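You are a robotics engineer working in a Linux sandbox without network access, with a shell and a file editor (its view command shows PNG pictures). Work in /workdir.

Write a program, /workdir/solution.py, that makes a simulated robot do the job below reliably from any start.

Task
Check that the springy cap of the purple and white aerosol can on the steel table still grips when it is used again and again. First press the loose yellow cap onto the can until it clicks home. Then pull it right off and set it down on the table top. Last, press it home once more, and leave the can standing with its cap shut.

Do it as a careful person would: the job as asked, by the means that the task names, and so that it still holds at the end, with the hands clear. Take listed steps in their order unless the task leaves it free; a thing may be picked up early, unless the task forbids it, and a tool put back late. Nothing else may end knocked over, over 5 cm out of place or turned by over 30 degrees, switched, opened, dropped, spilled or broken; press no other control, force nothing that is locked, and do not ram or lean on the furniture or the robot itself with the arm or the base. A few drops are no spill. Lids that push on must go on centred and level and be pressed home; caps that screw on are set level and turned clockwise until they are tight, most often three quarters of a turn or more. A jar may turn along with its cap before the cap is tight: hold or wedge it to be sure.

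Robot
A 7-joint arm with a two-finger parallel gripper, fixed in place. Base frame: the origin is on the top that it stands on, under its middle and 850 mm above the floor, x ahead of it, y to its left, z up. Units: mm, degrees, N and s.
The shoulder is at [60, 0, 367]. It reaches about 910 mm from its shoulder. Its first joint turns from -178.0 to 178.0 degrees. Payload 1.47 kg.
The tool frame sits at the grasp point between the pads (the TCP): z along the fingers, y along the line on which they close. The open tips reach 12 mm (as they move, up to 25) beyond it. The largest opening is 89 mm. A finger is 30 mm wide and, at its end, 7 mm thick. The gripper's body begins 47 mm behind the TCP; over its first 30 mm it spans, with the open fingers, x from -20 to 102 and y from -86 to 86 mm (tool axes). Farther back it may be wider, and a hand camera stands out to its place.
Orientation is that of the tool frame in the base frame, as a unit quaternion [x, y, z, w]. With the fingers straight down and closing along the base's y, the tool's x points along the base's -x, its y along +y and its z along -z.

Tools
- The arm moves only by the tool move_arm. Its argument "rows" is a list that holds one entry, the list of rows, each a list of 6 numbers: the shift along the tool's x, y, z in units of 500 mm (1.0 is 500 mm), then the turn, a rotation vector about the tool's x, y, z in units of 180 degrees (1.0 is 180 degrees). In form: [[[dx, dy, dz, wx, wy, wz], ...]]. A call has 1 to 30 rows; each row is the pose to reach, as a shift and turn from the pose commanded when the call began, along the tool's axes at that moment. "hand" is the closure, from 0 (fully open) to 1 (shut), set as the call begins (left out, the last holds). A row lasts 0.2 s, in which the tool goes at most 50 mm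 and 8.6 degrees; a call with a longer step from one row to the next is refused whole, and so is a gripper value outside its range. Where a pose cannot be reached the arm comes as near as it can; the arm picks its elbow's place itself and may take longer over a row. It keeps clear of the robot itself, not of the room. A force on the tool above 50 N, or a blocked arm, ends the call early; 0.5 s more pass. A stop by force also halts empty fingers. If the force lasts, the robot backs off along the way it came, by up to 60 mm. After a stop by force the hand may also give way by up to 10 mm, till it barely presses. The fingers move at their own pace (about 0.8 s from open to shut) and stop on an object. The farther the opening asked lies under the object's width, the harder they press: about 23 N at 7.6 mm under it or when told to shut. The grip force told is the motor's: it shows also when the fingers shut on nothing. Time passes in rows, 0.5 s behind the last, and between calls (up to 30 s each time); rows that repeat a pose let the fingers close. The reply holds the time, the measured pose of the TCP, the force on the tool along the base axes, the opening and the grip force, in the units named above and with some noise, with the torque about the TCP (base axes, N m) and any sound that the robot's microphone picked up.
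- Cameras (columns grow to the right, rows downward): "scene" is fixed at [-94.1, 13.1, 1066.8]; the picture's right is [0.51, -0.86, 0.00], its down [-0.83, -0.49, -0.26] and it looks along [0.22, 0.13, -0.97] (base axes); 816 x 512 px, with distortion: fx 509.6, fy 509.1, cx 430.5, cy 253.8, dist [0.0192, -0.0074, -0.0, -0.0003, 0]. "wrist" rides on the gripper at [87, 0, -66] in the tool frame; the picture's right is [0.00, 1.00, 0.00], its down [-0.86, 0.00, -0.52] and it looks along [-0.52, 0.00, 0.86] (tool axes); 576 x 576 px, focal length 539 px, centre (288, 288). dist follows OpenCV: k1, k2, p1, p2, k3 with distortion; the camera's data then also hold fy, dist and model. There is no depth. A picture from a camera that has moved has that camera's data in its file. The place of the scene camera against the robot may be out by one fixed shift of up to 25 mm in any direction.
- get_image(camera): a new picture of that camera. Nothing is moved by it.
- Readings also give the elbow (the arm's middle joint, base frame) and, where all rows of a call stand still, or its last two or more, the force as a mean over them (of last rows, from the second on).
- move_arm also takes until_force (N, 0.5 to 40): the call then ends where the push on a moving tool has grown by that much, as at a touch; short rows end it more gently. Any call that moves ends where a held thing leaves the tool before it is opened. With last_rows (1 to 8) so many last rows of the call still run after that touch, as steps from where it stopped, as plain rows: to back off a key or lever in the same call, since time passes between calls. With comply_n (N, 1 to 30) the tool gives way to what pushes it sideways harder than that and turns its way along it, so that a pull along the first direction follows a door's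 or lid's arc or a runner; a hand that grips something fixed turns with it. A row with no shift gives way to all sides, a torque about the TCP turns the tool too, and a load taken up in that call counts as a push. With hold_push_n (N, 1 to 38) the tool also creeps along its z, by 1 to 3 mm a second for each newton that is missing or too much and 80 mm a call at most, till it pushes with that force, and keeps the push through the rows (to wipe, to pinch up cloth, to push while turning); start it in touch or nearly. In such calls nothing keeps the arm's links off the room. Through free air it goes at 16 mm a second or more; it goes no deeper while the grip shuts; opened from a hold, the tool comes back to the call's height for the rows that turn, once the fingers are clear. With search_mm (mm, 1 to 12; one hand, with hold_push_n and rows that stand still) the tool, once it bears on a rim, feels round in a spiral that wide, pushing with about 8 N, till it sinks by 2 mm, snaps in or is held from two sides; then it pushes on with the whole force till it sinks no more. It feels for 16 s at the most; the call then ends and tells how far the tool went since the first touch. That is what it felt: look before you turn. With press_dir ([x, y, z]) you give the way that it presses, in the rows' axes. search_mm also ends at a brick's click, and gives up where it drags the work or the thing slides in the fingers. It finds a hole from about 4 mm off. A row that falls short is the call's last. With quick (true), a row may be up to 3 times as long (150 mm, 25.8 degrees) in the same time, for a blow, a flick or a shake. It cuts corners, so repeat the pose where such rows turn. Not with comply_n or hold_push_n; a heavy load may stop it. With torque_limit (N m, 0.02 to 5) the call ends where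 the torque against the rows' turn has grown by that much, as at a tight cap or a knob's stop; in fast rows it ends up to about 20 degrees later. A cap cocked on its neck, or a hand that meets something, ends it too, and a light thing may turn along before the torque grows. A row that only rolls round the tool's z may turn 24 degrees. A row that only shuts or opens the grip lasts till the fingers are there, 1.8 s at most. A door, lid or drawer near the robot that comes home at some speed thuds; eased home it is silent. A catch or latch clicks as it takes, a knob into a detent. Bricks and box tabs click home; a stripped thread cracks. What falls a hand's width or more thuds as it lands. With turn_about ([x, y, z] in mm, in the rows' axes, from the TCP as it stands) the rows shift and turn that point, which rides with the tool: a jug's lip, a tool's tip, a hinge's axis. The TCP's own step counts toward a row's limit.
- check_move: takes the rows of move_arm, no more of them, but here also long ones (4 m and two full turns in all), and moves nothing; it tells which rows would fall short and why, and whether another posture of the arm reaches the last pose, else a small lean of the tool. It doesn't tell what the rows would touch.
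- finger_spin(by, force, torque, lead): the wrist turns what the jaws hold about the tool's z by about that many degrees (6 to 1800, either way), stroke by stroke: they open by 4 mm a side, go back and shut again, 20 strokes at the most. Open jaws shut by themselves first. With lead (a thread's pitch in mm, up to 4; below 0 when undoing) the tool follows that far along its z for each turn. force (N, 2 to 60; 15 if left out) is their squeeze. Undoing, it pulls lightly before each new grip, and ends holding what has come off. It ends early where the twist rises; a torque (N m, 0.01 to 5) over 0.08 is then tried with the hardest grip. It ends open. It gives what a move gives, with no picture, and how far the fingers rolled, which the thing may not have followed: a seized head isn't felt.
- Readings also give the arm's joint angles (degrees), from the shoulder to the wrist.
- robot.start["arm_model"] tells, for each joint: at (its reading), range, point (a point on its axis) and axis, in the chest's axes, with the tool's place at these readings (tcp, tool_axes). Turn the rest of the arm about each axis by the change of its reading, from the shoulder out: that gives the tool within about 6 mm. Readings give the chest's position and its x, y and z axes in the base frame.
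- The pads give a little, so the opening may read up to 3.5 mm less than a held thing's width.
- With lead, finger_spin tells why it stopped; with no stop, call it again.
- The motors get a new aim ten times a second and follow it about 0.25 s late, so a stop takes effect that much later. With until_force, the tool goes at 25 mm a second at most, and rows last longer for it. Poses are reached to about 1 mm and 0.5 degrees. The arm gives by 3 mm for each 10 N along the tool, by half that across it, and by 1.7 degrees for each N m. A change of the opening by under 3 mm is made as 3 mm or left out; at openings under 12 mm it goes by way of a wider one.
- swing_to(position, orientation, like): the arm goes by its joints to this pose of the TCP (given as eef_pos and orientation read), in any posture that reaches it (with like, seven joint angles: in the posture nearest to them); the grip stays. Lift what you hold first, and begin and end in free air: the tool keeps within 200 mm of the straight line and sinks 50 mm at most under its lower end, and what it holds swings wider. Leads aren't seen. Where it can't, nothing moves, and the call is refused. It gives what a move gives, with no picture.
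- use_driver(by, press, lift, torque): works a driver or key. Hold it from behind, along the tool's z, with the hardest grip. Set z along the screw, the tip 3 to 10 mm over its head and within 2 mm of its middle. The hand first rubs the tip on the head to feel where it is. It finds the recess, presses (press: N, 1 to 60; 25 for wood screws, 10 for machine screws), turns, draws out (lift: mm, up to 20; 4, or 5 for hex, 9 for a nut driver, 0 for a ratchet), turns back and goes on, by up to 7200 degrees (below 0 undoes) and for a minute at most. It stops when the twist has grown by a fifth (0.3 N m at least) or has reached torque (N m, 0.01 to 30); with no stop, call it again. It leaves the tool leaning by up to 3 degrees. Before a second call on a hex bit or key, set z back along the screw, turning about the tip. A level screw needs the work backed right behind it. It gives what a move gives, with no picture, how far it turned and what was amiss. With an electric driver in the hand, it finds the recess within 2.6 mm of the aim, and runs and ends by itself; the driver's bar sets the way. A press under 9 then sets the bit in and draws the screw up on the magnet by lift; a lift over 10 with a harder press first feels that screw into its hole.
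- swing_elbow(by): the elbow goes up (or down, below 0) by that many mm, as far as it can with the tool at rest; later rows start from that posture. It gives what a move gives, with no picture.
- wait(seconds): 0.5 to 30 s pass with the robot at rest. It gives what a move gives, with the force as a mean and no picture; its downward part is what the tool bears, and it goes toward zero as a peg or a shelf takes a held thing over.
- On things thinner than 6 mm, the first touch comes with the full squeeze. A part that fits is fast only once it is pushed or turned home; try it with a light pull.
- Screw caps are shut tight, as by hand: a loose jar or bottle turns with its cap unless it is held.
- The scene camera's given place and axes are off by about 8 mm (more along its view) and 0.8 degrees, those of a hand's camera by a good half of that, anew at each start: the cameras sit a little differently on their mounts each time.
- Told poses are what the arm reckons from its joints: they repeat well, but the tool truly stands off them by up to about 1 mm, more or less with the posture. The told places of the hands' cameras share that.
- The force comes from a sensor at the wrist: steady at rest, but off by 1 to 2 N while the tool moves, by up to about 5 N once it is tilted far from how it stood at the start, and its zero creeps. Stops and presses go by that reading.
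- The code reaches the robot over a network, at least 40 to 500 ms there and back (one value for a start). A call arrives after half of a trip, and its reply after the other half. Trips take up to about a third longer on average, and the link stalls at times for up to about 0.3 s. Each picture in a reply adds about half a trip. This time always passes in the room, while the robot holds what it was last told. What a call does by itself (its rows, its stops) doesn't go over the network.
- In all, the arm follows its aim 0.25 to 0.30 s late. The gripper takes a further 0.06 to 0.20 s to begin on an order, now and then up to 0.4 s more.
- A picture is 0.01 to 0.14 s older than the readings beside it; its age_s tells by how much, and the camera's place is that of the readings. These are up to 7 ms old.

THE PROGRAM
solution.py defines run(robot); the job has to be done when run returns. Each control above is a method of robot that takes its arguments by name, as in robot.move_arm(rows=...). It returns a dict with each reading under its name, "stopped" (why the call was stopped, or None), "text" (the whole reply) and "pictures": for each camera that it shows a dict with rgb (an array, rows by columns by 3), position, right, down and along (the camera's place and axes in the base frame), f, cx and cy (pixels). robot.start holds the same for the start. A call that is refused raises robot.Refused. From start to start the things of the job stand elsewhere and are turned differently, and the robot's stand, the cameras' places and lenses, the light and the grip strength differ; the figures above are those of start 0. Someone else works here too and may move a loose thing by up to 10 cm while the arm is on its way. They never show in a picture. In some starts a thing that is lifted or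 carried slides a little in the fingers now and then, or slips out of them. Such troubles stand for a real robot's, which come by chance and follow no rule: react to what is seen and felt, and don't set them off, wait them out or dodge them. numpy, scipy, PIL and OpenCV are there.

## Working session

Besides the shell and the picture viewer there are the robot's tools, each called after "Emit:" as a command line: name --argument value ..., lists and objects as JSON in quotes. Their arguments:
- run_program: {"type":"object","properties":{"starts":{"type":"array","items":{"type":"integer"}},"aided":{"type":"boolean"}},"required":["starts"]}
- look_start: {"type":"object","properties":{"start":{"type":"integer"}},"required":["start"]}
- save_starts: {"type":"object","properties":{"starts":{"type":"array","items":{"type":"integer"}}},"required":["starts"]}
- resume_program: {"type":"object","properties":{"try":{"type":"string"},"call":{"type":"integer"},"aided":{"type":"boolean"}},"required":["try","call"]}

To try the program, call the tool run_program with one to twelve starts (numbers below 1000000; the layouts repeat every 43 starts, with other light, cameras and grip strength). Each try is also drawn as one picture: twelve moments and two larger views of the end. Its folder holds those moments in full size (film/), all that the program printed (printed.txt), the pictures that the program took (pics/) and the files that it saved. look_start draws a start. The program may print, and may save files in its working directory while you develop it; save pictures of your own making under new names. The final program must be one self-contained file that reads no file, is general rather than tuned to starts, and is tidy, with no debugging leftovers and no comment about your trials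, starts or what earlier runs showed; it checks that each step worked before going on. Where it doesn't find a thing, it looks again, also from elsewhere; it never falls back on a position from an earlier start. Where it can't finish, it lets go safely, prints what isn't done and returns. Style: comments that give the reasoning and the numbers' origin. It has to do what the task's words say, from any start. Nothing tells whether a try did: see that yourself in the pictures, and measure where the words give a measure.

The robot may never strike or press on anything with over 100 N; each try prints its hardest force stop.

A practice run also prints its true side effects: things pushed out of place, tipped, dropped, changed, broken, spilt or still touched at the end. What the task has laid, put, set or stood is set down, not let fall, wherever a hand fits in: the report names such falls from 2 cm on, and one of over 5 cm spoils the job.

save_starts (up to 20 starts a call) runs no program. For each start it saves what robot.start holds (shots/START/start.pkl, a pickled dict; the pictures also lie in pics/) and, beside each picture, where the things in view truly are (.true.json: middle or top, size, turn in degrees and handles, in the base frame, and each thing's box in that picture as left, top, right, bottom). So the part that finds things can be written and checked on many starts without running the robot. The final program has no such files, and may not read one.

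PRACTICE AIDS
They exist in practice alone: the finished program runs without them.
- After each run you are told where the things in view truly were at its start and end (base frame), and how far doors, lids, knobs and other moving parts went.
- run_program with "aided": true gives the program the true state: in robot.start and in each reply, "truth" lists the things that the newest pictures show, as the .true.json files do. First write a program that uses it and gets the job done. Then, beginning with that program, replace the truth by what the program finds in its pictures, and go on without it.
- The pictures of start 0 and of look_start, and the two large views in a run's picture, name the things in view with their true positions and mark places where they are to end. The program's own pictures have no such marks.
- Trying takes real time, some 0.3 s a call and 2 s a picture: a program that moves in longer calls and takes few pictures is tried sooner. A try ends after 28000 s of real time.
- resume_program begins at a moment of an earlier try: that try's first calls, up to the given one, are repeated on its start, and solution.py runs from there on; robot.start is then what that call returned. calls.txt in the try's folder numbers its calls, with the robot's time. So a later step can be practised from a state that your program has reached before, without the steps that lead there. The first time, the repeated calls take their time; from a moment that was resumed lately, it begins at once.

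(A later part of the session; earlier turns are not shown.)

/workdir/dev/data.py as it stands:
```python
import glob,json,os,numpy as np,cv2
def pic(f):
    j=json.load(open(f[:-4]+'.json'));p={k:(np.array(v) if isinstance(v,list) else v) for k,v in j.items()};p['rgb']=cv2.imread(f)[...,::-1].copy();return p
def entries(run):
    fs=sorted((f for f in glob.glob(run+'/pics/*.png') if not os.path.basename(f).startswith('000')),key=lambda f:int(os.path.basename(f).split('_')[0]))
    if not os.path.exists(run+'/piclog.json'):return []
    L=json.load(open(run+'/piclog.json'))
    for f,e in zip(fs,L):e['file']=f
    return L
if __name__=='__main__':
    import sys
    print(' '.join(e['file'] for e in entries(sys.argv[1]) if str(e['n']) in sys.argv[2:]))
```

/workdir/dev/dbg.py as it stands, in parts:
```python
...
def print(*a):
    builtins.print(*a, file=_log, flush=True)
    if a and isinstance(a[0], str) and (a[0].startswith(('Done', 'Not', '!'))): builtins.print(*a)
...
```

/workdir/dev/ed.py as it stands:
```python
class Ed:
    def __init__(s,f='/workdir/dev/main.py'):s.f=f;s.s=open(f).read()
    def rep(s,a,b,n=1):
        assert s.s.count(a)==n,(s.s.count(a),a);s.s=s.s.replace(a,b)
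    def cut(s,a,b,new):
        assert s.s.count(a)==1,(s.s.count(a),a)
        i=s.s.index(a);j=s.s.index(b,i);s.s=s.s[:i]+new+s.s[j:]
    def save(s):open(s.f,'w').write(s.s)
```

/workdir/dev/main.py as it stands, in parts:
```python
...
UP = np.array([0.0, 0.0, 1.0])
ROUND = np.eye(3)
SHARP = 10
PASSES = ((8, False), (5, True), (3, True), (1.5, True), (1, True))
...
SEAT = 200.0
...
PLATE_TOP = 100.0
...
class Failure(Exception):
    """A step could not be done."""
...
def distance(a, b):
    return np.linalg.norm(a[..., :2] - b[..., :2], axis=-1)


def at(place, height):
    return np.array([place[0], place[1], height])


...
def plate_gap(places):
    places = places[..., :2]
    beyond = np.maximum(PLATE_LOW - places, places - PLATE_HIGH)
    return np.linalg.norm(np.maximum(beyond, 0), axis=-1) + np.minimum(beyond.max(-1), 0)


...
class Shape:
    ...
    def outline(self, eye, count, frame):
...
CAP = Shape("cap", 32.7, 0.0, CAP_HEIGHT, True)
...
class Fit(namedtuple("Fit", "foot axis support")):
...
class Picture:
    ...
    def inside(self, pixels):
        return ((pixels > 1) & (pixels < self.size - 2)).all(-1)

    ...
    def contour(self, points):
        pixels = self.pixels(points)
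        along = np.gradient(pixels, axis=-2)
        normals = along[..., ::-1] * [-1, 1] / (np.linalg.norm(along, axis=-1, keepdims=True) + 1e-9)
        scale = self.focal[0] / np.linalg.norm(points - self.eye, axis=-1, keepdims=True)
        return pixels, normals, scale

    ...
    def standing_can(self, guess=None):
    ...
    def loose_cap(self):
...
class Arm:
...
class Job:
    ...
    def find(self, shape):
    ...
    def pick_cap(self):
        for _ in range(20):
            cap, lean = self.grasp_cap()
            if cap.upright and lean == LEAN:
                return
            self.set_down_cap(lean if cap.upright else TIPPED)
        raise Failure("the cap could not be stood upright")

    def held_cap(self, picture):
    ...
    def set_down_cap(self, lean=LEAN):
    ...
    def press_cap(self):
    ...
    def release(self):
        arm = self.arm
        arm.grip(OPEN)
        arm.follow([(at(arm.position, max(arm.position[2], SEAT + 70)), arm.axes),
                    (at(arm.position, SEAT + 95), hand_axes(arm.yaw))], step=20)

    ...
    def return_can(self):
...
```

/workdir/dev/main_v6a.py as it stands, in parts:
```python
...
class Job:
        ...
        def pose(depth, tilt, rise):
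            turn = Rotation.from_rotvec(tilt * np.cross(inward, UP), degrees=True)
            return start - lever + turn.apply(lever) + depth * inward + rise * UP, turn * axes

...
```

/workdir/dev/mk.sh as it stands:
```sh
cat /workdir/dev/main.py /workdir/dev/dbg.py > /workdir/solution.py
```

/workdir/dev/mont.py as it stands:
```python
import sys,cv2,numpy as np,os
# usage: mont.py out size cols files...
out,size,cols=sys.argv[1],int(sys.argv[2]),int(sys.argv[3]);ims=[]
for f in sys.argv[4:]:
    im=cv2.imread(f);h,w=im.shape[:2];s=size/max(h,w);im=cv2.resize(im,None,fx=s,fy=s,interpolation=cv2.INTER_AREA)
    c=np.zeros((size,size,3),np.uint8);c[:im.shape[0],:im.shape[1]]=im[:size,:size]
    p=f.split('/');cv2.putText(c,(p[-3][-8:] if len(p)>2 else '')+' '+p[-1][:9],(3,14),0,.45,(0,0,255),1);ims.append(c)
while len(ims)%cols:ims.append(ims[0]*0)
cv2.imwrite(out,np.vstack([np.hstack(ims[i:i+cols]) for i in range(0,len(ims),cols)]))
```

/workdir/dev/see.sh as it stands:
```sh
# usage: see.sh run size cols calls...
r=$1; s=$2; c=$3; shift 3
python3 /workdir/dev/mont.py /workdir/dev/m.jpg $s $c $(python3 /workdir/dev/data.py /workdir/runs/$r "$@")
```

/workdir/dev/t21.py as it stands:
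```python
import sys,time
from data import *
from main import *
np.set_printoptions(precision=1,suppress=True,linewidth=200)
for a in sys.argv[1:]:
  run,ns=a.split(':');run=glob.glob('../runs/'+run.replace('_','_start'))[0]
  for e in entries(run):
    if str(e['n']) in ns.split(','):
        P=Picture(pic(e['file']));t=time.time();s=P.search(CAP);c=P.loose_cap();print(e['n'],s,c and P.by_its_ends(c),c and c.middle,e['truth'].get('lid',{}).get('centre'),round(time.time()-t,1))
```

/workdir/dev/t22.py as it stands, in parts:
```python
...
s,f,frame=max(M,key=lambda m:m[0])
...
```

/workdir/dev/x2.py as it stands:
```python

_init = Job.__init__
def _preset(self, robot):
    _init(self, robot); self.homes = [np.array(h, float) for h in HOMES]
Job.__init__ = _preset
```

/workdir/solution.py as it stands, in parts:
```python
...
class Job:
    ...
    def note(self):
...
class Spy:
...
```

```bash
cd /workdir/dev; nproc; sed -i 's/good = (inner > 20) \&/good = (inner > TINT) \&/; s/^SHARP = 10/SHARP = 10\nTINT = 20/' main.py; cat > t23.py <<'EOF'
import sys,time,pickle
from data import *
import main
from main import *
from multiprocessing import Pool
E=[(r,e) for a in ('056','057','064','068','072') for r in sorted(glob.glob('../runs/%s*'%a)) for e in entries(r) if e['cam']=='wrist' and e.get('truth') and 'file' in e]
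def one(a):
    r,e=a;P=Picture(pic(e['file']));out=[]
    can=e['truth'].get('aerosol can');lid=e['truth'].get('lid')
    for th in (20,10):
        main.TINT=th;o={}
        if 'note' in e['where'] and e['w']>80:
            c=P.loose_cap()
            if lid is None or lid['centre'][2]<100:o['cap']=(None if c is None else (999 if lid is None else distance(c.middle,np.array(lid['centre']))+100*(c.lying!=(20<lid['tilt']<160))),lid is not None)
        c=P.standing_can(can and np.array(can['centre']))
        o['can']=(None if c is None else 999 if can is None else distance(c.foot,np.array(can['centre'])),can is not None)
        if 'line_up' in e['where'] and can and lid and c:
            J=Job.__new__(Job);J.arm=Arm.__new__(Arm);J.arm.state={'eef_pos':e['p'],'orientation':e['q'],'grip_width':e['w']};J.arm.holding=True
            h=J.held_cap(P)
            o['diff']=(None if not h else np.linalg.norm((h.middle-(c.foot+SEAT*c.axis))[:2]-(np.array(lid['centre'])-can['centre'])[:2]),lid['centre'][2]<262)
        out.append(o)
    return out
with Pool(4) as p:R=p.map(one,E)
for key in('cap','can','diff'):
    for k in (0,1):
        v=[o[k][key] for o in R if key in o[k]];v=[x for x in v if key!='diff' or x[1]];err=np.array([x for x,_ in v if x is not None])
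        print(key,k,'n',len(v),'missed',sum(x is None and t for x,t in v),'bad',(err>22).sum(),'median %.2f p90 %.2f max %.2f'%tuple(np.percentile(err[err<22],[50,90,100])))
for (r,e),o in zip(E,R):
    for key in ('cap','can'):
        if key in o[0]:
            a,b=o[0][key][0],o[1][key][0]
            if (a is None)!=(b is None) or a is not None and abs(a-b)>8:print(r[-12:],e['n'],key,a and round(a),b and round(b))
EOF
time python3 t23.py
```

```text
2
cap 0 n 216 missed 45 bad 1 median 6.06 p90 8.58 max 17.02
cap 1 n 216 missed 45 bad 1 median 5.93 p90 8.67 max 13.57
can 0 n 499 missed 188 bad 0 median 3.95 p90 8.23 max 14.04
can 1 n 499 missed 184 bad 0 median 3.94 p90 8.25 max 14.01
diff 0 n 77 missed 3 bad 0 median 0.68 p90 1.38 max 2.62
diff 1 n 77 missed 3 bad 0 median 0.68 p90 1.48 max 4.60
/057_start21 180 can None 4
/057_start29 25 can None 8
/068_start18 4 cap 17 None
/068_start18 15 cap None 13
/068_start18 22 cap None 9
/068_start18 25 cap 9 None
/068_start18 30 cap None 12
/068_start18 40 cap 8 None
/072_start18 31 can None 3
/072_start18 147 can None 3
real	3m25.672s
user	6m34.105s
sys	0m7.507s
```

```bash
cd /workdir/dev; sed -i 's/^TINT = 20/TINT = 10/' main.py; python3 t22.py 072_37:71 | head -12;  python3 t21.py 072_37:71,75,81; sh mk.sh; cat x2.py >> ../solution.py; echo "HOMES=[(274,53),(238,-43)]" >> ../solution.py; cat >> ../solution.py <<'EOF'
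def run(robot):
    robot = Spy(robot); job = Job(robot); job.can = np.array([168., -118]); job.cap = Fit(at(HOMES[0], 0), UP, None)
    try:
        job.find(CAP); job.pick_cap(); job.set_down_cap(); print('Done')
    except Failure as e: print('Not', e)
EOF
```

```text
0.0 [116.  76.  33.] 0.36 None
15.0 [168.  56.  33.] 0.35 None
30.0 [168.  60.  33.] 0.39 (array([166.2,  64.7,  34.3]), 38, array([0.1, 0. , 0.3, 0. ]))
45.0 [168.  64.  33.] 0.43 (array([172.9,  66.6,  29.9]), 52, array([0.1, 0.1, 0.4, 0. ]))
60.0 [164.  68.  33.] 0.43 (array([169.3,  66.9,  35.5]), 54, array([0.3, 0. , 0.3, 0. ]))
75.0 [148.  76.  33.] 0.37 (array([132.5,  82.9,  29.1]), 101, array([0.3, 1. , 0.5, 0. ]))
90.0 [148.  76.  33.] 0.41 (array([132.6,  82.8,  29.3]), 101, array([0.3, 1. , 0.5, 0. ]))
105.0 [128.  84.  33.] 0.49 (array([132.5,  82.8,  29.2]), 101, array([0.3, 1. , 0.6, 0. ]))
120.0 [164.  80.  33.] 0.43 (array([167.3,  75.1,  32.2]), 125, array([0.2, 0. , 0.2, 0.2]))
135.0 [164.  72.  33.] 0.43 (array([164.6,  71. ,  32.4]), 140, array([0.2, 0.2, 0.1, 0. ]))
150.0 [164.  76.  33.] 0.36 (array([163.3,  72.8,  32.4]), 142, array([0.2, 0.2, 0.2, 0. ]))
165.0 [164.  64.  33.] 0.38 None
71 (array([168.,  64.,   0.]), np.float64(0.4902559581911191)) None None [128.0, 79.0, 33.0] 0.5
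75 (array([172.,  28.,   0.]), np.float64(0.11176378428936004)) None None [128.0, 79.0, 33.0] 0.1
81 (array([124.,  48.,   0.]), np.float64(0.2540760065118472)) None None [128.0, 79.0, 33.0] 0.3
```

Emit:
resume_program --try "072_start37" --call 70 --aided true

```text
start 37: the program ran to its end; ended at 186 s after 46 calls; force stops 0; side effects: tile foam can was pushed out of place; picture: runs/073_start37/film.png
truly, at the start (base frame, mm): aerosol can middle [234.0, -48.0, 115.0], turned -63.0 degrees; steel side table top [170.0, -3.0, 0.0], turned -90.0 degrees; white hand towel middle [448.0, 57.0, 272.0], its own corners [[447.0, 148.0, 73.0], [456.0, -37.0, 75.0], [458.0, -40.0, 107.0], [457.0, 148.0, 107.0]], 5% lying open; nail brush middle [400.0, 0.0, 15.0], turned -90.0 degrees; lid middle [280.0, 50.0, 30.0], turned -90.0 degrees; lever of the door to the golf den middle [345.0, -455.0, 92.0], turned to -0.0 degrees (shut 0.0, open 40.0)
truly, at the end (base frame, mm): aerosol can middle [168.0, -118.0, 115.0], turned -135.0 degrees; steel side table top [170.0, -3.0, 0.0], turned -90.0 degrees; lid middle [128.0, 79.0, 33.0], turned 11.0 degrees; white hand towel middle [448.0, 57.0, 272.0], its own corners [[447.0, 148.0, 73.0], [456.0, -37.0, 75.0], [458.0, -40.0, 107.0], [457.0, 148.0, 107.0]], 5% lying open; nail brush middle [400.0, 0.0, 15.0], turned -90.0 degrees
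truly, parts that move: lever of the door to the golf den turns from 0 (shut) to 40 (open) degrees: -0 at the start, -0 to -0 on the way, -0 at the end
Not the cap cannot be found
```

```bash
cd /workdir/dev; cut -c1-170 ../runs/073_start37/log.txt | grep -v "can None\|cap 0.00" | tail -42; N=$(grep "PIC wrist" ../runs/073_start37/log.txt | tail -3 | cut -d' ' -f1); sh see.sh 073_start37 520 3 $N; for n in $N; do python3 t22.py 073_37:$n | head -12 | sort -k6 -n | cut -c1-150; echo; done;  sh see.sh 073_start37 520 3 $N
```

```text
     seated None
17 find PIC scene [('aer', [168.0, -118.0, 115.0], 0), ('lid', [128.0, 79.0, 33.0], 90)]
18 t145 find/swing_to [253.2  94.  319.7] F [ 0.1 -0.1  0.2] w 88.8 g 0.1 [ 12 -54   1 159  13  78  73]  
19 find/note PIC wrist [('aer', [168.0, -118.0, 115.0], 0), ('lid', [128.0, 79.0, 33.0], 90)]
20 find PIC scene [('aer', [168.0, -118.0, 115.0], 0), ('lid', [128.0, 79.0, 33.0], 90)]
21 t150 find/swing_to [269.  -49.1 319.3] F [0.1 0.1 0.2] w 88.8 g 0.1 [  0 -54  -1 159 -13  78 -74]  
22 find/note PIC wrist [('aer', [168.0, -118.0, 115.0], 0), ('lid', [128.0, 79.0, 33.0], 90)]
     can [ 161.3 -114.9    0.5] [ 0.4 -0. ] sup [1.  0.6 0.8 1.  0.8 0.7 0.8 1. ]
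     seated None
23 find PIC scene [('aer', [168.0, -118.0, 115.0], 0), ('lid', [128.0, 79.0, 33.0], 90)]
24 t155 find/swing_to [201.  162.6 319.5] F [-0.2  0.   0.1] w 88.8 g 0.1 [ 35 -54   2 159  13  78  73]  
25 find/note PIC wrist [('aer', [168.0, -118.0, 115.0], 0), ('lid', [128.0, 79.0, 33.0], 90)]
26 find PIC scene [('aer', [168.0, -118.0, 115.0], 0), ('lid', [128.0, 79.0, 33.0], 90)]
27 t160 find/swing_to [ 234.  -126.5  319.7] F [-0.1 -0.3  0. ] w 88.8 g 0.0 [ -8 -55 -12 159 -22  81 -64]  
28 find/note PIC wrist [('aer', [168.0, -118.0, 115.0], 0), ('lid', [128.0, 79.0, 33.0], 90)]
     can [ 163.  -112.     0.1] [ 0.3 -0.3] sup [0.8 0.7 0.8 1.  0.9 0.1 0.7 0.9]
     seated None
29 find PIC scene [('aer', [168.0, -118.0, 115.0], 0)]
30 t165 find/swing_to [126.9 204.7 320. ] F [ 0.2 -0.1  0.7] w 88.8 g 0.0 [ 57 -54   2 159  13  78  73]  
31 find/note PIC wrist [('aer', [168.0, -118.0, 115.0], 0)]
32 find PIC scene [('aer', [168.0, -118.0, 115.0], 0)]
33 t170 find/swing_to [ 170.4 -184.3  320. ] F [-0.1  0.   0. ] w 88.8 g 0.0 [ -9 -61 -28 157 -33  90 -50]  
34 find/note PIC wrist [('aer', [168.0, -118.0, 115.0], 0)]
35 find PIC scene [('aer', [168.0, -118.0, 115.0], 0), ('lid', [128.0, 79.0, 33.0], 90)]
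36 t173 find/swing_to [149.6 195.4 319.5] F [-0.1 -0.2  0.1] w 88.8 g 0.0 [ 77 -54   1 160 -12  77 -75]  
37 find/note PIC wrist [('aer', [168.0, -118.0, 115.0], 0), ('lid', [128.0, 79.0, 33.0], 90)]
38 find PIC scene [('aer', [168.0, -118.0, 115.0], 0), ('lid', [128.0, 79.0, 33.0], 90)]
39 t177 find/swing_to [  89.7 -212.9  319.6] F [ 0.3 -0.2  0.3] w 88.8 g 0.1 [ -7 -76 -39 154 -44 106 -33]  
40 find/note PIC wrist [('aer', [168.0, -118.0, 115.0], 0)]
41 t179 find/swing_to [235.1  43.3 320.3] F [ 0.  -0.3  0.8] w 88.8 g 0.0 [ 13 -51   0 156   0  87   0]  
42 find/note PIC wrist [('aer', [168.0, -118.0, 115.0], 0), ('lid', [128.0, 79.0, 33.0], 90)]
     can [ 168.4 -109.7   -1.2] [-0.  -0.3] sup [1.  0.7 0.7 0.8 0.8 0.7 0.6 0. ]
     seated None
43 t182 find/swing_to [221.5 -79.8 319.6] F [-0.2 -0.2  0.2] w 88.8 g 0.0 [ -9 -52 -13 156  -8  88  11]  
44 find/note PIC wrist [('aer', [168.0, -118.0, 115.0], 0), ('lid', [128.0, 79.0, 33.0], 90)]
     can [ 173.7 -110.9    1.2] [ 0.  -0.3] sup [0.6 0.5 0.8 1.  1.  0.8 0.5 1. ]
     seated None
45 t185 find/swing_to [165.9 145.9 319.7] F [-0.2  0.  -0.1] w 88.8 g 0.2 [ 53 -51   1 156   1  87  -1]  
46 find/note PIC wrist [('aer', [168.0, -118.0, 115.0], 0), ('lid', [128.0, 79.0, 33.0], 90)]
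     can [ 164.2 -110.3    0.1] [ 0.2 -0. ] sup [0.9 0.5 0.8 0.9 0.7 0.7 0.4 0.4]
     seated None
Not the cap cannot be found
0.0 [148.  88.  33.] 0.55 (array([145.3,  92.9,  31.3]), 8, array([0. , 0.8, 0.2, 0.2]))
105.0 [152.  88.  33.] 0.56 (array([158.7,  89.1,  32.9]), 100, array([0.3, 0. , 0.2, 0. ]))
120.0 [164.  72.  33.] 0.36 None
135.0 [144.  80.  33.] 0.36 (array([145.8,  78.1,  33.5]), 128, array([0.2, 0.1, 0.3, 0. ]))
15.0 [144.  88.  33.] 0.52 (array([145.3,  92.9,  31.3]), 8, array([0. , 0.7, 0.2, 0.2]))
150.0 [164.  80.  33.] 0.42 (array([165.4,  87.4,  32.3]), 173, array([0. , 0.3, 0.4, 0.1]))
165.0 [164.  84.  33.] 0.49 (array([165.4,  87.7,  32.4]), 173, array([0. , 0.4, 0.3, 0.1]))
30.0 [144.  92.  33.] 0.37 (array([145.4,  93. ,  31.3]), 9, array([0. , 0.7, 0.2, 0.2]))
45.0 [144.  80.  33.] 0.35 (array([142.4,  85.7,  32.8]), 49, array([0. , 0.2, 0.2, 0. ]))
60.0 [148.  84.  33.] 0.37 (array([157.2,  85.6,  33.7]), 79, array([0.1, 0. , 0.3, 0. ]))
75.0 [156.  88.  33.] 0.51 (array([144.6,  86.5,  33.9]), 98, array([0.4, 0. , 0.3, 0. ]))
90.0 [152.  88.  33.] 0.66 (array([158.7,  88.6,  33.1]), 100, array([0.5, 0. , 0.2, 0. ]))

0.0 [148.  52.  33.] 0.41 (array([149.4,  52.4,  32.8]), -1, array([0. , 0. , 0.5, 0. ]))
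105.0 [152.  64.  33.] 0.33 (array([155.3,  60. ,  32.6]), 94, array([0.2, 0.5, 0. , 0. ]))
120.0 [144.  80.  33.] 0.43 (array([141.5,  81.5,  32.3]), 117, array([0.2, 0.2, 0.4, 0.1]))
135.0 [172.  44.  33.] 0.38 None
15.0 [148.  60.  33.] 0.38 (array([146.1,  71.2,  33.1]), 17, array([0. , 0. , 0.5, 0. ]))
150.0 [172.  48.  33.] 0.35 None
165.0 [172.  52.  33.] 0.36 (array([170.9,  53.7,  33.3]), 180, array([0. , 0. , 0.4, 0. ]))
30.0 [152.  68.  33.] 0.37 (array([143.5,  78.3,  32.5]), 22, array([0. , 0.2, 0.5, 0. ]))
45.0 [144.  64.  33.] 0.36 (array([141.4,  66.2,  33.2]), 42, array([0.3, 0.1, 0.2, 0. ]))
60.0 [140.  64.  33.] 0.34 (array([142.8,  61.3,  32.8]), 66, array([0.1, 0. , 0.3, 0.1]))
75.0 [156.  80.  33.] 0.32 (array([153.7,  80.8,  32.4]), 90, array([0.1, 0.7, 0.2, 0. ]))
90.0 [160.  80.  33.] 0.43 (array([156.2,  84.6,  32.3]), 81, array([0.1, 0.1, 0.1, 0.2]))

0.0 [128. 104.  33.] 0.37 (array([130.7, 102.2,  33.1]), 13, array([0. , 0. , 0.5, 0. ]))
105.0 [132. 100.  33.] 0.35 None
120.0 [140.  96.  33.] 0.27 None
135.0 [168. 132.  33.] 0.29 None
15.0 [132. 100.  33.] 0.37 None
150.0 [140.  96.  33.] 0.24 (array([134.5,  91.9,  33.1]), 152, array([0.2, 0.1, 0.1, 0. ]))
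165.0 [164.  80.  33.] 0.3 (array([162.4,  76.8,  32.7]), 179, array([0. , 0.1, 0.5, 0.1]))
30.0 [116.  72.  33.] 0.32 (array([119.2,  72.9,  33. ]), 25, array([0. , 0.5, 0.3, 0. ]))
45.0 [128.  92.  33.] 0.3 (array([127.1,  88.7,  33.7]), 50, array([0. , 0.1, 0.3, 0. ]))
60.0 [140.  96.  33.] 0.33 (array([137.5,  92.3,  33. ]), 58, array([0.2, 0. , 0.2, 0. ]))
75.0 [160. 100.  33.] 0.3 (array([153.5,  99.7,  33.3]), 82, array([0.1, 0. , 0.3, 0.1]))
90.0 [160.  76.  33.] 0.37 None
```

View /workdir/dev/m.jpg

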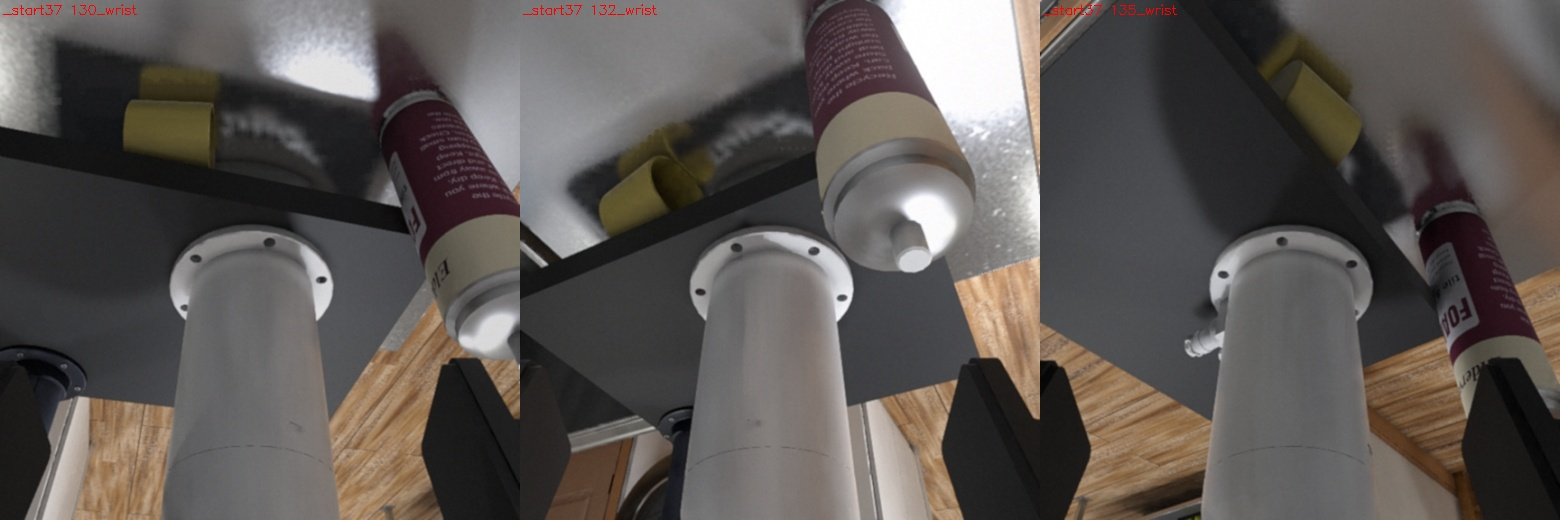

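```bash
cd /workdir/dev; cp main.py main_v6b.py; cat > e1.py <<'EOF'
from ed import Ed
e=Ed()
e.rep("PLATE_TOP = 100.0\n","PLATE_UNDER = 68.0\nPLATE_TOP = 100.0\n")
e.rep('''    @staticmethod
    def sample(''','''    def behind_plate(self, points):
        sight = points - self.eye
        shares = [np.clip((level - self.eye[2]) / np.minimum(sight[..., 2:], -1), 0, 1) for level in (PLATE_UNDER, PLATE_TOP)]
        return (points[..., 2] < PLATE_UNDER) & np.any([plate_gap(self.eye + share * sight) < 0 for share in shares], 0)

    @staticmethod
    def sample(''')
e.rep('''        pixels, normals, scale = self.contour(shape.outline(self.eye - feet, 10, frame) + feet[:, None, None])
''','''        points = shape.outline(self.eye - feet, 10, frame) + feet[:, None, None]
        pixels, normals, scale = self.contour(points)
''')
e.rep("weight = (self.inside(inner) & self.inside(outer)) * ","weight = (self.inside(inner) & self.inside(outer) & ~self.behind_plate(points)) * ")
e.rep("good & self.inside(probes).all(-1)","good & self.inside(probes).all(-1) & ~self.behind_plate(points)")
e.rep('''        return Fit(pose[:3], tilt(pose).apply(frame[2]), hits.mean(1))''','''        hidden = self.behind_plate(own @ tilt(pose).as_matrix().T + pose[:3])
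        return Fit(pose[:3], tilt(pose).apply(frame[2]), (hits + 0.4 * hidden).mean(1))''')
e.save()
EOF
python3 e1.py; for n in 42 44 46; do python3 t22.py 073_37:$n | head -12 | cut -c1-150; echo; done; python3 t21.py 072_37:71,75,81 073_37:42,44,46
```

```text
0.0 [124.  88.  33.] 0.71 (array([115.8,  88.4,  31.4]), 9, array([0.4, 0.7, 0.2, 0.5]))
15.0 [144.  88.  33.] 0.62 (array([145.2,  92.9,  31.3]), 8, array([0.3, 0.7, 0.2, 0.3]))
30.0 [144.  92.  33.] 0.44 (array([145.3,  93. ,  31.3]), 9, array([0.3, 0.7, 0.2, 0.3]))
45.0 [144.  80.  33.] 0.42 (array([142.3,  85.6,  33. ]), 49, array([0.2, 0.2, 0.3, 0.3]))
60.0 [144.  84.  33.] 0.42 (array([140.5,  90.6,  32.4]), 60, array([0.3, 0.1, 0.3, 0.3]))
75.0 [152.  88.  33.] 0.55 (array([151.4,  85.8,  33.8]), 82, array([0.2, 0. , 0.3, 0.4]))
90.0 [156.  88.  33.] 0.64 (array([135.6,  86.1,  33.3]), 99, array([0.5, 0. , 0.4, 0.4]))
105.0 [152.  88.  33.] 0.65 (array([135.4,  86.1,  33.4]), 99, array([0.5, 0. , 0.4, 0.4]))
120.0 [144.  80.  33.] 0.39 (array([145.9,  78.2,  33.6]), 128, array([0.2, 0.1, 0.5, 0.2]))
135.0 [144.  80.  33.] 0.52 (array([145.9,  78.1,  33.7]), 128, array([0.2, 0.1, 0.5, 0.2]))
150.0 [148.  84.  33.] 0.5 (array([144.4,  79.4,  33. ]), 147, array([0.1, 0. , 0.5, 0.2]))
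165.0 [144.  88.  33.] 0.6 (array([145.1,  91.8,  31.6]), -175, array([0.3, 0.4, 0.4, 0.4]))

0.0 [148.  52.  33.] 0.47 (array([149.4,  52.4,  32.8]), -1, array([0.3, 0. , 0.5, 0. ]))
15.0 [148.  60.  33.] 0.46 (array([146.3,  71.4,  33.2]), 16, array([0.3, 0. , 0.4, 0.1]))
30.0 [144.  80.  33.] 0.45 (array([141.2,  87.2,  33.7]), 29, array([0.3, 0. , 0.3, 0.3]))
45.0 [140.  84.  33.] 0.46 (array([144.6,  76.8,  33.1]), 29, array([0.4, 0.1, 0.4, 0.2]))
60.0 [140.  64.  33.] 0.47 (array([139.7,  70.3,  33.3]), 55, array([0.3, 0.2, 0.2, 0.3]))
75.0 [124.  92.  33.] 0.41 (array([133.6,  84.1,  32.1]), 101, array([0.2, 1. , 0.7, 0.4]))
90.0 [128.  88.  33.] 0.5 (array([133.6,  84. ,  32.2]), 101, array([0.2, 1. , 0.7, 0.4]))
105.0 [132.  84.  33.] 0.52 (array([133.7,  83.9,  32.3]), 101, array([0.2, 1. , 0.7, 0.4]))
120.0 [140.  84.  33.] 0.68 (array([142. ,  81.1,  32.6]), 118, array([0.2, 0.2, 0.6, 0.3]))
135.0 [144.  68.  33.] 0.48 (array([142.7,  80.5,  32.7]), 118, array([0.3, 0.2, 0.6, 0.4]))
150.0 [144.  64.  33.] 0.35 None
165.0 [172.  52.  33.] 0.36 (array([170.9,  53.7,  33.3]), 180, array([0. , 0. , 0.4, 0. ]))

0.0 [128. 104.  33.] 0.57 (array([130.7, 102.7,  33.1]), 12, array([0.4, 0.2, 0.5, 0.2]))
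15.0 [120.  76.  33.] 0.58 (array([119.5,  73.2,  33.1]), 24, array([0.4, 0.6, 0.3, 0.3]))
30.0 [116.  68.  33.] 0.5 (array([119. ,  72.6,  33. ]), 26, array([0.4, 0.7, 0.3, 0.3]))
45.0 [116.  64.  33.] 0.44 (array([118.4,  71.9,  32.9]), 28, array([0.4, 0.5, 0.4, 0.4]))
60.0 [140.  96.  33.] 0.41 (array([134.7,  92.7,  33.3]), 65, array([0.5, 0. , 0.2, 0.4]))
75.0 [132.  96.  33.] 0.48 (array([128.5,  89.9,  33.4]), 82, array([0.5, 0.1, 0.2, 0.4]))
90.0 [132. 100.  33.] 0.53 None
105.0 [132. 100.  33.] 0.59 None
120.0 [140.  96.  33.] 0.38 None
135.0 [144.  96.  33.] 0.32 None
150.0 [144.  96.  33.] 0.3 (array([134.7,  91.5,  33.1]), 149, array([0.3, 0.1, 0.4, 0.3]))
165.0 [132.  80.  33.] 0.27 (array([130.9,  75.5,  32.8]), 170, array([0.3, 0.1, 0.4, 0.2]))

71 (array([168.,  64.,   0.]), np.float64(0.4902559581911191)) Fit(foot=array([126.6, 112.2,  29.2]), axis=array([ 0.2, -1. ,  0. ]), support=array([0.3, 1. , 0.6, 0.3])) [132.5  82.8  29.2] [128.0, 79.0, 33.0] 0.4
75 (array([136.,  80.,   0.]), np.float64(0.1198393814265728)) None None [128.0, 79.0, 33.0] 0.1
81 (array([124.,  48.,   0.]), np.float64(0.2540760065118472)) None None [128.0, 79.0, 33.0] 0.4
42 (array([144.,  88.,   0.]), np.float64(0.8611472034353321)) None None [128.0, 79.0, 33.0] 0.6
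44 (array([140.,  84.,   0.]), np.float64(0.5365888851660269)) Fit(foot=array([127.8, 113.3,  32.3]), axis=array([ 0.2, -1. , -0. ]), support=array([0.2, 1. , 0.7, 0.4])) [133.7  83.9  32.3] [128.0, 79.0, 33.0] 0.4
46 (array([132.,  88.,   0.]), np.float64(0.5616252322991689)) None None [128.0, 79.0, 33.0] 0.6
```

```bash
cd /workdir/dev; cat > x6.py <<'EOF'

HOMES=[(274,53),(238,-43)]
def run(robot):
    robot = Spy(robot); job = Job(robot); job.can = np.array([168., -118]); job.homes = [np.array(h, float) for h in HOMES]; job.cap = Fit(at(HOMES[0], 0), UP, None)
    try:
        job.note()[CAP] or job.find(CAP); job.pick_cap(); job.set_down_cap(); print('Done')
    except Failure as e: print('Not', e)
EOF
sh mk.sh; cat x6.py >> ../solution.py
```

```text
(no output)
```

Emit:
resume_program --try "072_start37" --call 70 --aided true

```text
start 37: the program ran to its end; ended at 261 s after 63 calls; force stops 0; side effects: tile foam can was pushed out of place; picture: runs/074_start37/film.png
truly, at the start (base frame, mm): aerosol can middle [234.0, -48.0, 115.0], turned -63.0 degrees; steel side table top [170.0, -3.0, 0.0], turned -90.0 degrees; white hand towel middle [448.0, 57.0, 272.0], its own corners [[447.0, 148.0, 73.0], [456.0, -37.0, 75.0], [458.0, -40.0, 107.0], [457.0, 148.0, 107.0]], 5% lying open; nail brush middle [400.0, 0.0, 15.0], turned -90.0 degrees; lid middle [280.0, 50.0, 30.0], turned -90.0 degrees; lever of the door to the golf den middle [345.0, -455.0, 92.0], turned to -0.0 degrees (shut 0.0, open 40.0)
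truly, at the end (base frame, mm): aerosol can middle [168.0, -118.0, 115.0], turned -135.0 degrees; steel side table top [170.0, -3.0, 0.0], turned -90.0 degrees; white hand towel middle [448.0, 57.0, 272.0], its own corners [[447.0, 148.0, 73.0], [456.0, -37.0, 75.0], [458.0, -40.0, 107.0], [457.0, 148.0, 107.0]], 5% lying open; lid middle [281.0, 108.0, 33.0], turned 169.0 degrees; nail brush middle [400.0, 0.0, 15.0], turned -90.0 degrees
truly, parts that move: lever of the door to the golf den turns from 0 (shut) to 40 (open) degrees: -0 at the start, -0 to -0 on the way, -0 at the end
Done
```

```bash
cd /workdir/dev; cut -c1-190 ../runs/074_start37/log.txt | grep -v "can None\|seated None" | head -60
```

```text
1 note PIC wrist [('aer', [168.0, -118.0, 115.0], 0), ('lid', [128.0, 79.0, 33.0], 90)]
     cap 0.94 [125.8 112.6  28.6] [ 11.5 -56.1] sup [0.5 1.  0.6 0.3]
2 t126 pick_cap/grasp_cap/go_over/draw_in [268.4  50.5 319.6] F [-0.1 -0.2  0. ] w 88.8 g 0.1 [  1 -48   1 156  11  80  51]  
3 t127 pick_cap/grasp_cap/go_over/swing_to [206.2 118.3 319.9] F [-0.1 -0.4  0.4] w 88.8 g 0.1 [ 30 -52   1 157   7  85  30]  
5 t129 pick_cap/grasp_cap/go_over [208.   82.1 270.1] F [0.2 0.2 0.8] w 88.8 g 0.1 [ 26 -53  -4 166   3  79  25]  
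6 t135 pick_cap/grasp_cap [208.8  82.7 139.9] F [ 0.1 -0.3  0.2] w 88.8 g 0.0   
7 pick_cap/grasp_cap/note PIC wrist [('aer', [168.0, -118.0, 115.0], 0), ('lid', [128.0, 79.0, 33.0], 90)]
     cap 0.89 [123.1 114.2  30.7] [ 11.4 -56.1] sup [0.4 1.  0.7 0.4]
8 t138 pick_cap/grasp_cap [189.4  89.9  94.6] F [-0.   0.1  0.2] w 88.8 g 0.2   
9 t141 pick_cap/grasp_cap [163.2  83.8  51.5] F [-0.  -0.1  0.2] w 88.8 g 0.1   
10 t143 pick_cap/grasp_cap/grip [164.5  84.8  51.9] F [1.1 1.7 1.9] w 58.0 g 7.2   
11 t145 pick_cap/grasp_cap [220.3  84.   95.2] F [ 0.1 -0.2  0.2] w 57.5 g 6.7   
12 t147 pick_cap/set_down_cap/lower_cap/go_over/draw_in [221.   85.4 320.6] F [0.1 0.2 0.5] w 57.5 g 5.9 [ 33 -30 -11 145   2  95  14]  
13 t149 pick_cap/set_down_cap/lower_cap/go_over/swing_to [265.4  50.7 319.7] F [-0.3  0.3  0.1] w 56.8 g 4.9 [  2 -54   0 159  12  78  70]  
15 t151 pick_cap/set_down_cap/lower_cap/go_over [274.   53.4 270.6] F [0.  0.2 0. ] w 56.8 g 4.6 [  2 -49   1 165  13  68  68]  
16 t160 pick_cap/set_down_cap/lower_cap [274.   53.   88.1] F [0.2 0.  0. ] w 56.8 g 4.7   
17 t162 pick_cap/set_down_cap/lower_cap [274.3  53.2  74.7] F [-0.1 -0.3  0. ] w 56.5 g 4.5  stopped in row 5: the force on the tool changed by as much as wa 
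18 t164 pick_cap/set_down_cap [266.7  74.   64.3] F [-0.2 -1.2  5.1] w 56.8 g 4.8   
19 t166 pick_cap/set_down_cap/grip [266.6  74.3  64.3] F [ 0.  -0.4  0.2] w 88.8 g 0.1   
20 t169 pick_cap/set_down_cap [266.6  73.9 139.4] F [0. 0. 0.] w 88.8 g 0.0   
21 pick_cap/set_down_cap/note PIC wrist [('aer', [168.0, -118.0, 115.0], 0), ('lid', [273.0, 57.0, 32.0], 90)]
     cap 1.02 [307.3  68.5  31.7] [-54.1 -19. ] sup [0.8 0.  1.  1. ]
22 t172 pick_cap/grasp_cap/go_over/draw_in [266.2  74.6 319.5] F [ 0.2 -0.2  0.4] w 88.8 g 0.0 [ 36 -58 -23 159  -8  76  96]  
23 t175 pick_cap/grasp_cap/go_over/swing_to [234.2  46.3 319.7] F [-0.1 -0.4  0.4] w 88.8 g 0.0 [ 16 -51   0 156  -1  87  -3]  
25 t177 pick_cap/grasp_cap/go_over [278.7  59.3 270.6] F [0.3 0.1 0.6] w 88.8 g 0.1 [ 15 -36   0 156  -1  72  -3]  
26 t183 pick_cap/grasp_cap [278.7  59.3 139.7] F [-0.2  0.1  0.2] w 88.8 g 0.0   
27 pick_cap/grasp_cap/note PIC wrist [('aer', [168.0, -118.0, 115.0], 0), ('lid', [273.0, 57.0, 32.0], 90)]
     cap 0.98 [244.2  53.9  33.2] [54.2 18.6] sup [1. 1. 0. 1.]
28 t186 pick_cap/grasp_cap [266.5  61.4  95.5] F [ 0.1  0.  -0.1] w 88.8 g 0.0   
29 t189 pick_cap/grasp_cap [267.3  62.2  38.4] F [-0.1 -0.1  0.2] w 88.8 g 0.0   
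30 t191 pick_cap/grasp_cap/grip [267.5  62.3  38.7] F [-0.5 -0.2  1.9] w 60.8 g 5.4   
31 t193 pick_cap/grasp_cap [266.5  61.4  83.3] F [-0.4 -0.4  0.2] w 60.5 g 3.7   
32 t195 pick_cap/set_down_cap/lower_cap/go_over/draw_in [233.9  51.1 319.9] F [-0.1 -0.3 -0.2] w 60.5 g 4.3 [ 16 -50   0 156   0  86  -3]  
33 t197 pick_cap/set_down_cap/lower_cap/go_over/swing_to [265.6  51.1 320.3] F [ 0.1 -0.2 -0.2] w 60.5 g 4.2 [ 27 -53   0 159 -12  79 -70]  
35 t199 pick_cap/set_down_cap/lower_cap/go_over [274.4  52.6 269.5] F [-0.3  0.   0.1] w 60.5 g 4.3 [ 26 -49  -1 165 -13  68 -68]  
36 t207 pick_cap/set_down_cap/lower_cap [274.8  53.5  88.3] F [-0.2  0.1  0.3] w 60.5 g 4.6   
37 t210 pick_cap/set_down_cap/lower_cap [274.   53.3  47.5] F [-0.3  0.   0. ] w 60.5 g 4.1  stopped in row 10: the force on the tool changed by as much as w 
38 t213 pick_cap/set_down_cap [276.9  33.2  37.2] F [-0.5  2.5  4.6] w 60.5 g 4.3   
39 t215 pick_cap/set_down_cap/grip [276.9  33.2  37.2] F [ 0.1 -0.2  0.7] w 88.8 g 0.2   
40 t218 pick_cap/set_down_cap [277.8  32.9 139. ] F [-0.2 -0.1 -0.3] w 88.8 g 0.0   
41 pick_cap/set_down_cap/note PIC wrist [('aer', [168.0, -118.0, 115.0], 0), ('lid', [287.0, -1.0, 30.0], 0)]
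     cap 1.00 [280.7  -0.    0.6] [0.2 0. ] sup [0.1 1.  1.  0.8]
42 t221 pick_cap/grasp_cap/go_over/draw_in [276.8  31.8 319.2] F [ 0.3 -0.4  0.3] w 88.8 g 0.1 [ 20 -53   0 159 -12  77 -75]  
43 t222 pick_cap/grasp_cap/go_over/swing_to [259.6   0.1 320.1] F [ 0.3 -0.4  0.2] w 88.8 g 0.1 [ 12 -52   0 158 -10  82 -51]  
45 t224 pick_cap/grasp_cap/go_over [281.3  -0.3 269.8] F [ 0.  -0.4  0. ] w 88.8 g 0.1 [ 11 -44  -1 162 -12  70 -50]  
46 t230 pick_cap/grasp_cap [281.7  -0.  139.4] F [ 0.1 -0.3  0.1] w 88.8 g 0.0   
47 pick_cap/grasp_cap/note PIC wrist [('aer', [168.0, -118.0, 115.0], 0), ('lid', [287.0, -1.0, 30.0], 0)]
     cap 1.00 [281.9   2.9  -0. ] [ 0.1 -0.1] sup [0.2 1.  1.  0.8]
48 t232 pick_cap/grasp_cap [282.1   2.6  95.7] F [ 0.3 -0.5 -0.1] w 88.8 g 0.1   
49 t236 pick_cap/grasp_cap [281.8   2.9  32.5] F [ 0.1 -0.3  0.1] w 88.8 g 0.0   
50 t238 pick_cap/grasp_cap/grip [281.8   2.9  32.9] F [ 0.1 -0.3  0.8] w 61.2 g 6.1   
51 t240 pick_cap/grasp_cap [281.5   3.3  77.8] F [-0.1 -0.1 -0.1] w 61.2 g 5.7   
53 t242 set_down_cap/lower_cap/go_over [273.   53.5 270.1] F [ 0.1 -0.4 -0.1] w 61.2 g 5.9 [ 18 -45   5 162  -7  69 -54]  
54 set_down_cap/lower_cap PIC wrist [('aer', [168.0, -118.0, 115.0], 0), ('lid', [273.0, 52.0, 268.0], 0)]
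     held [268.2  54.8 238.7] [-0.1 -0.6] sup [1.  0.8 0.  0.2]
55 t250 set_down_cap/lower_cap [279.4  52.  109.2] F [ 0.5 -0.6  0.6] w 58.8 g 0.0  stopped in row 8: the held thing left the tool; the commanded po 
56 t252 set_down_cap/lower_cap/grip [279.6  52.2 108.7] F [ 0.1 -0.3  0. ] w 54.8 g 0.0   
57 t254 set_down_cap/grip [279.6  52.2 109.1] F [ 0.2 -0.3  0. ] w 88.8 g 0.1   
58 t255 set_down_cap [279.4  51.8 154.1] F [ 0.6 -0.5  0.1] w 88.5 g 0.0   
59 set_down_cap/note PIC wrist [('aer', [168.0, -118.0, 115.0], 0), ('lid', [281.0, 108.0, 33.0], 90)]
```

```bash
cd /workdir/dev; cat > e1.py <<'EOF'
from ed import Ed
e=Ed()
e.rep("TINT = 10\n","")
e.rep("good = (inner > TINT) &","good = (inner > (10 if shape is CAP else 20)) &")
e.cut('''        for _ in range(3):
            if not job.arm.holding:''','''        job.press_cap()
        job.return_can()''','''        job.put_cap_on_table()
''')
e.rep('''    # -- pressing
''','''    def put_cap_on_table(self):
        for _ in range(8):
            if not self.arm.holding:
                self.release()
                if not self.note()[CAP]:
                    self.find(CAP)
                self.pick_cap()
            if self.set_down_cap():
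                return
        raise Failure("the cap could not be set down")

    # -- pressing
''')
e.rep("        job.put_cap_on_table()\n","        job.put_cap_on_table()\n")
e.save()
EOF
python3 e1.py; tail -22 main.py; sh mk.sh; python3 -c "import ast;ast.parse(open('../solution.py').read())"
```

```text
                self.set_down_cap()
        self.let_go()


def run(robot):
    job = Job(robot)
    try:
        job.arm.leave_start()
        job.find(CAN)
        if job.cap is None:
            job.find(CAP)
        job.press_cap()
        job.pull_cap()
        job.put_cap_on_table()
        job.press_cap()
        job.return_can()
        job.over_shut_can()
        print("Done")
    except (Failure, robot.Refused) as reason:
        print("Not done:", reason)
        job.give_up()
    job.arm.draw_in()
```

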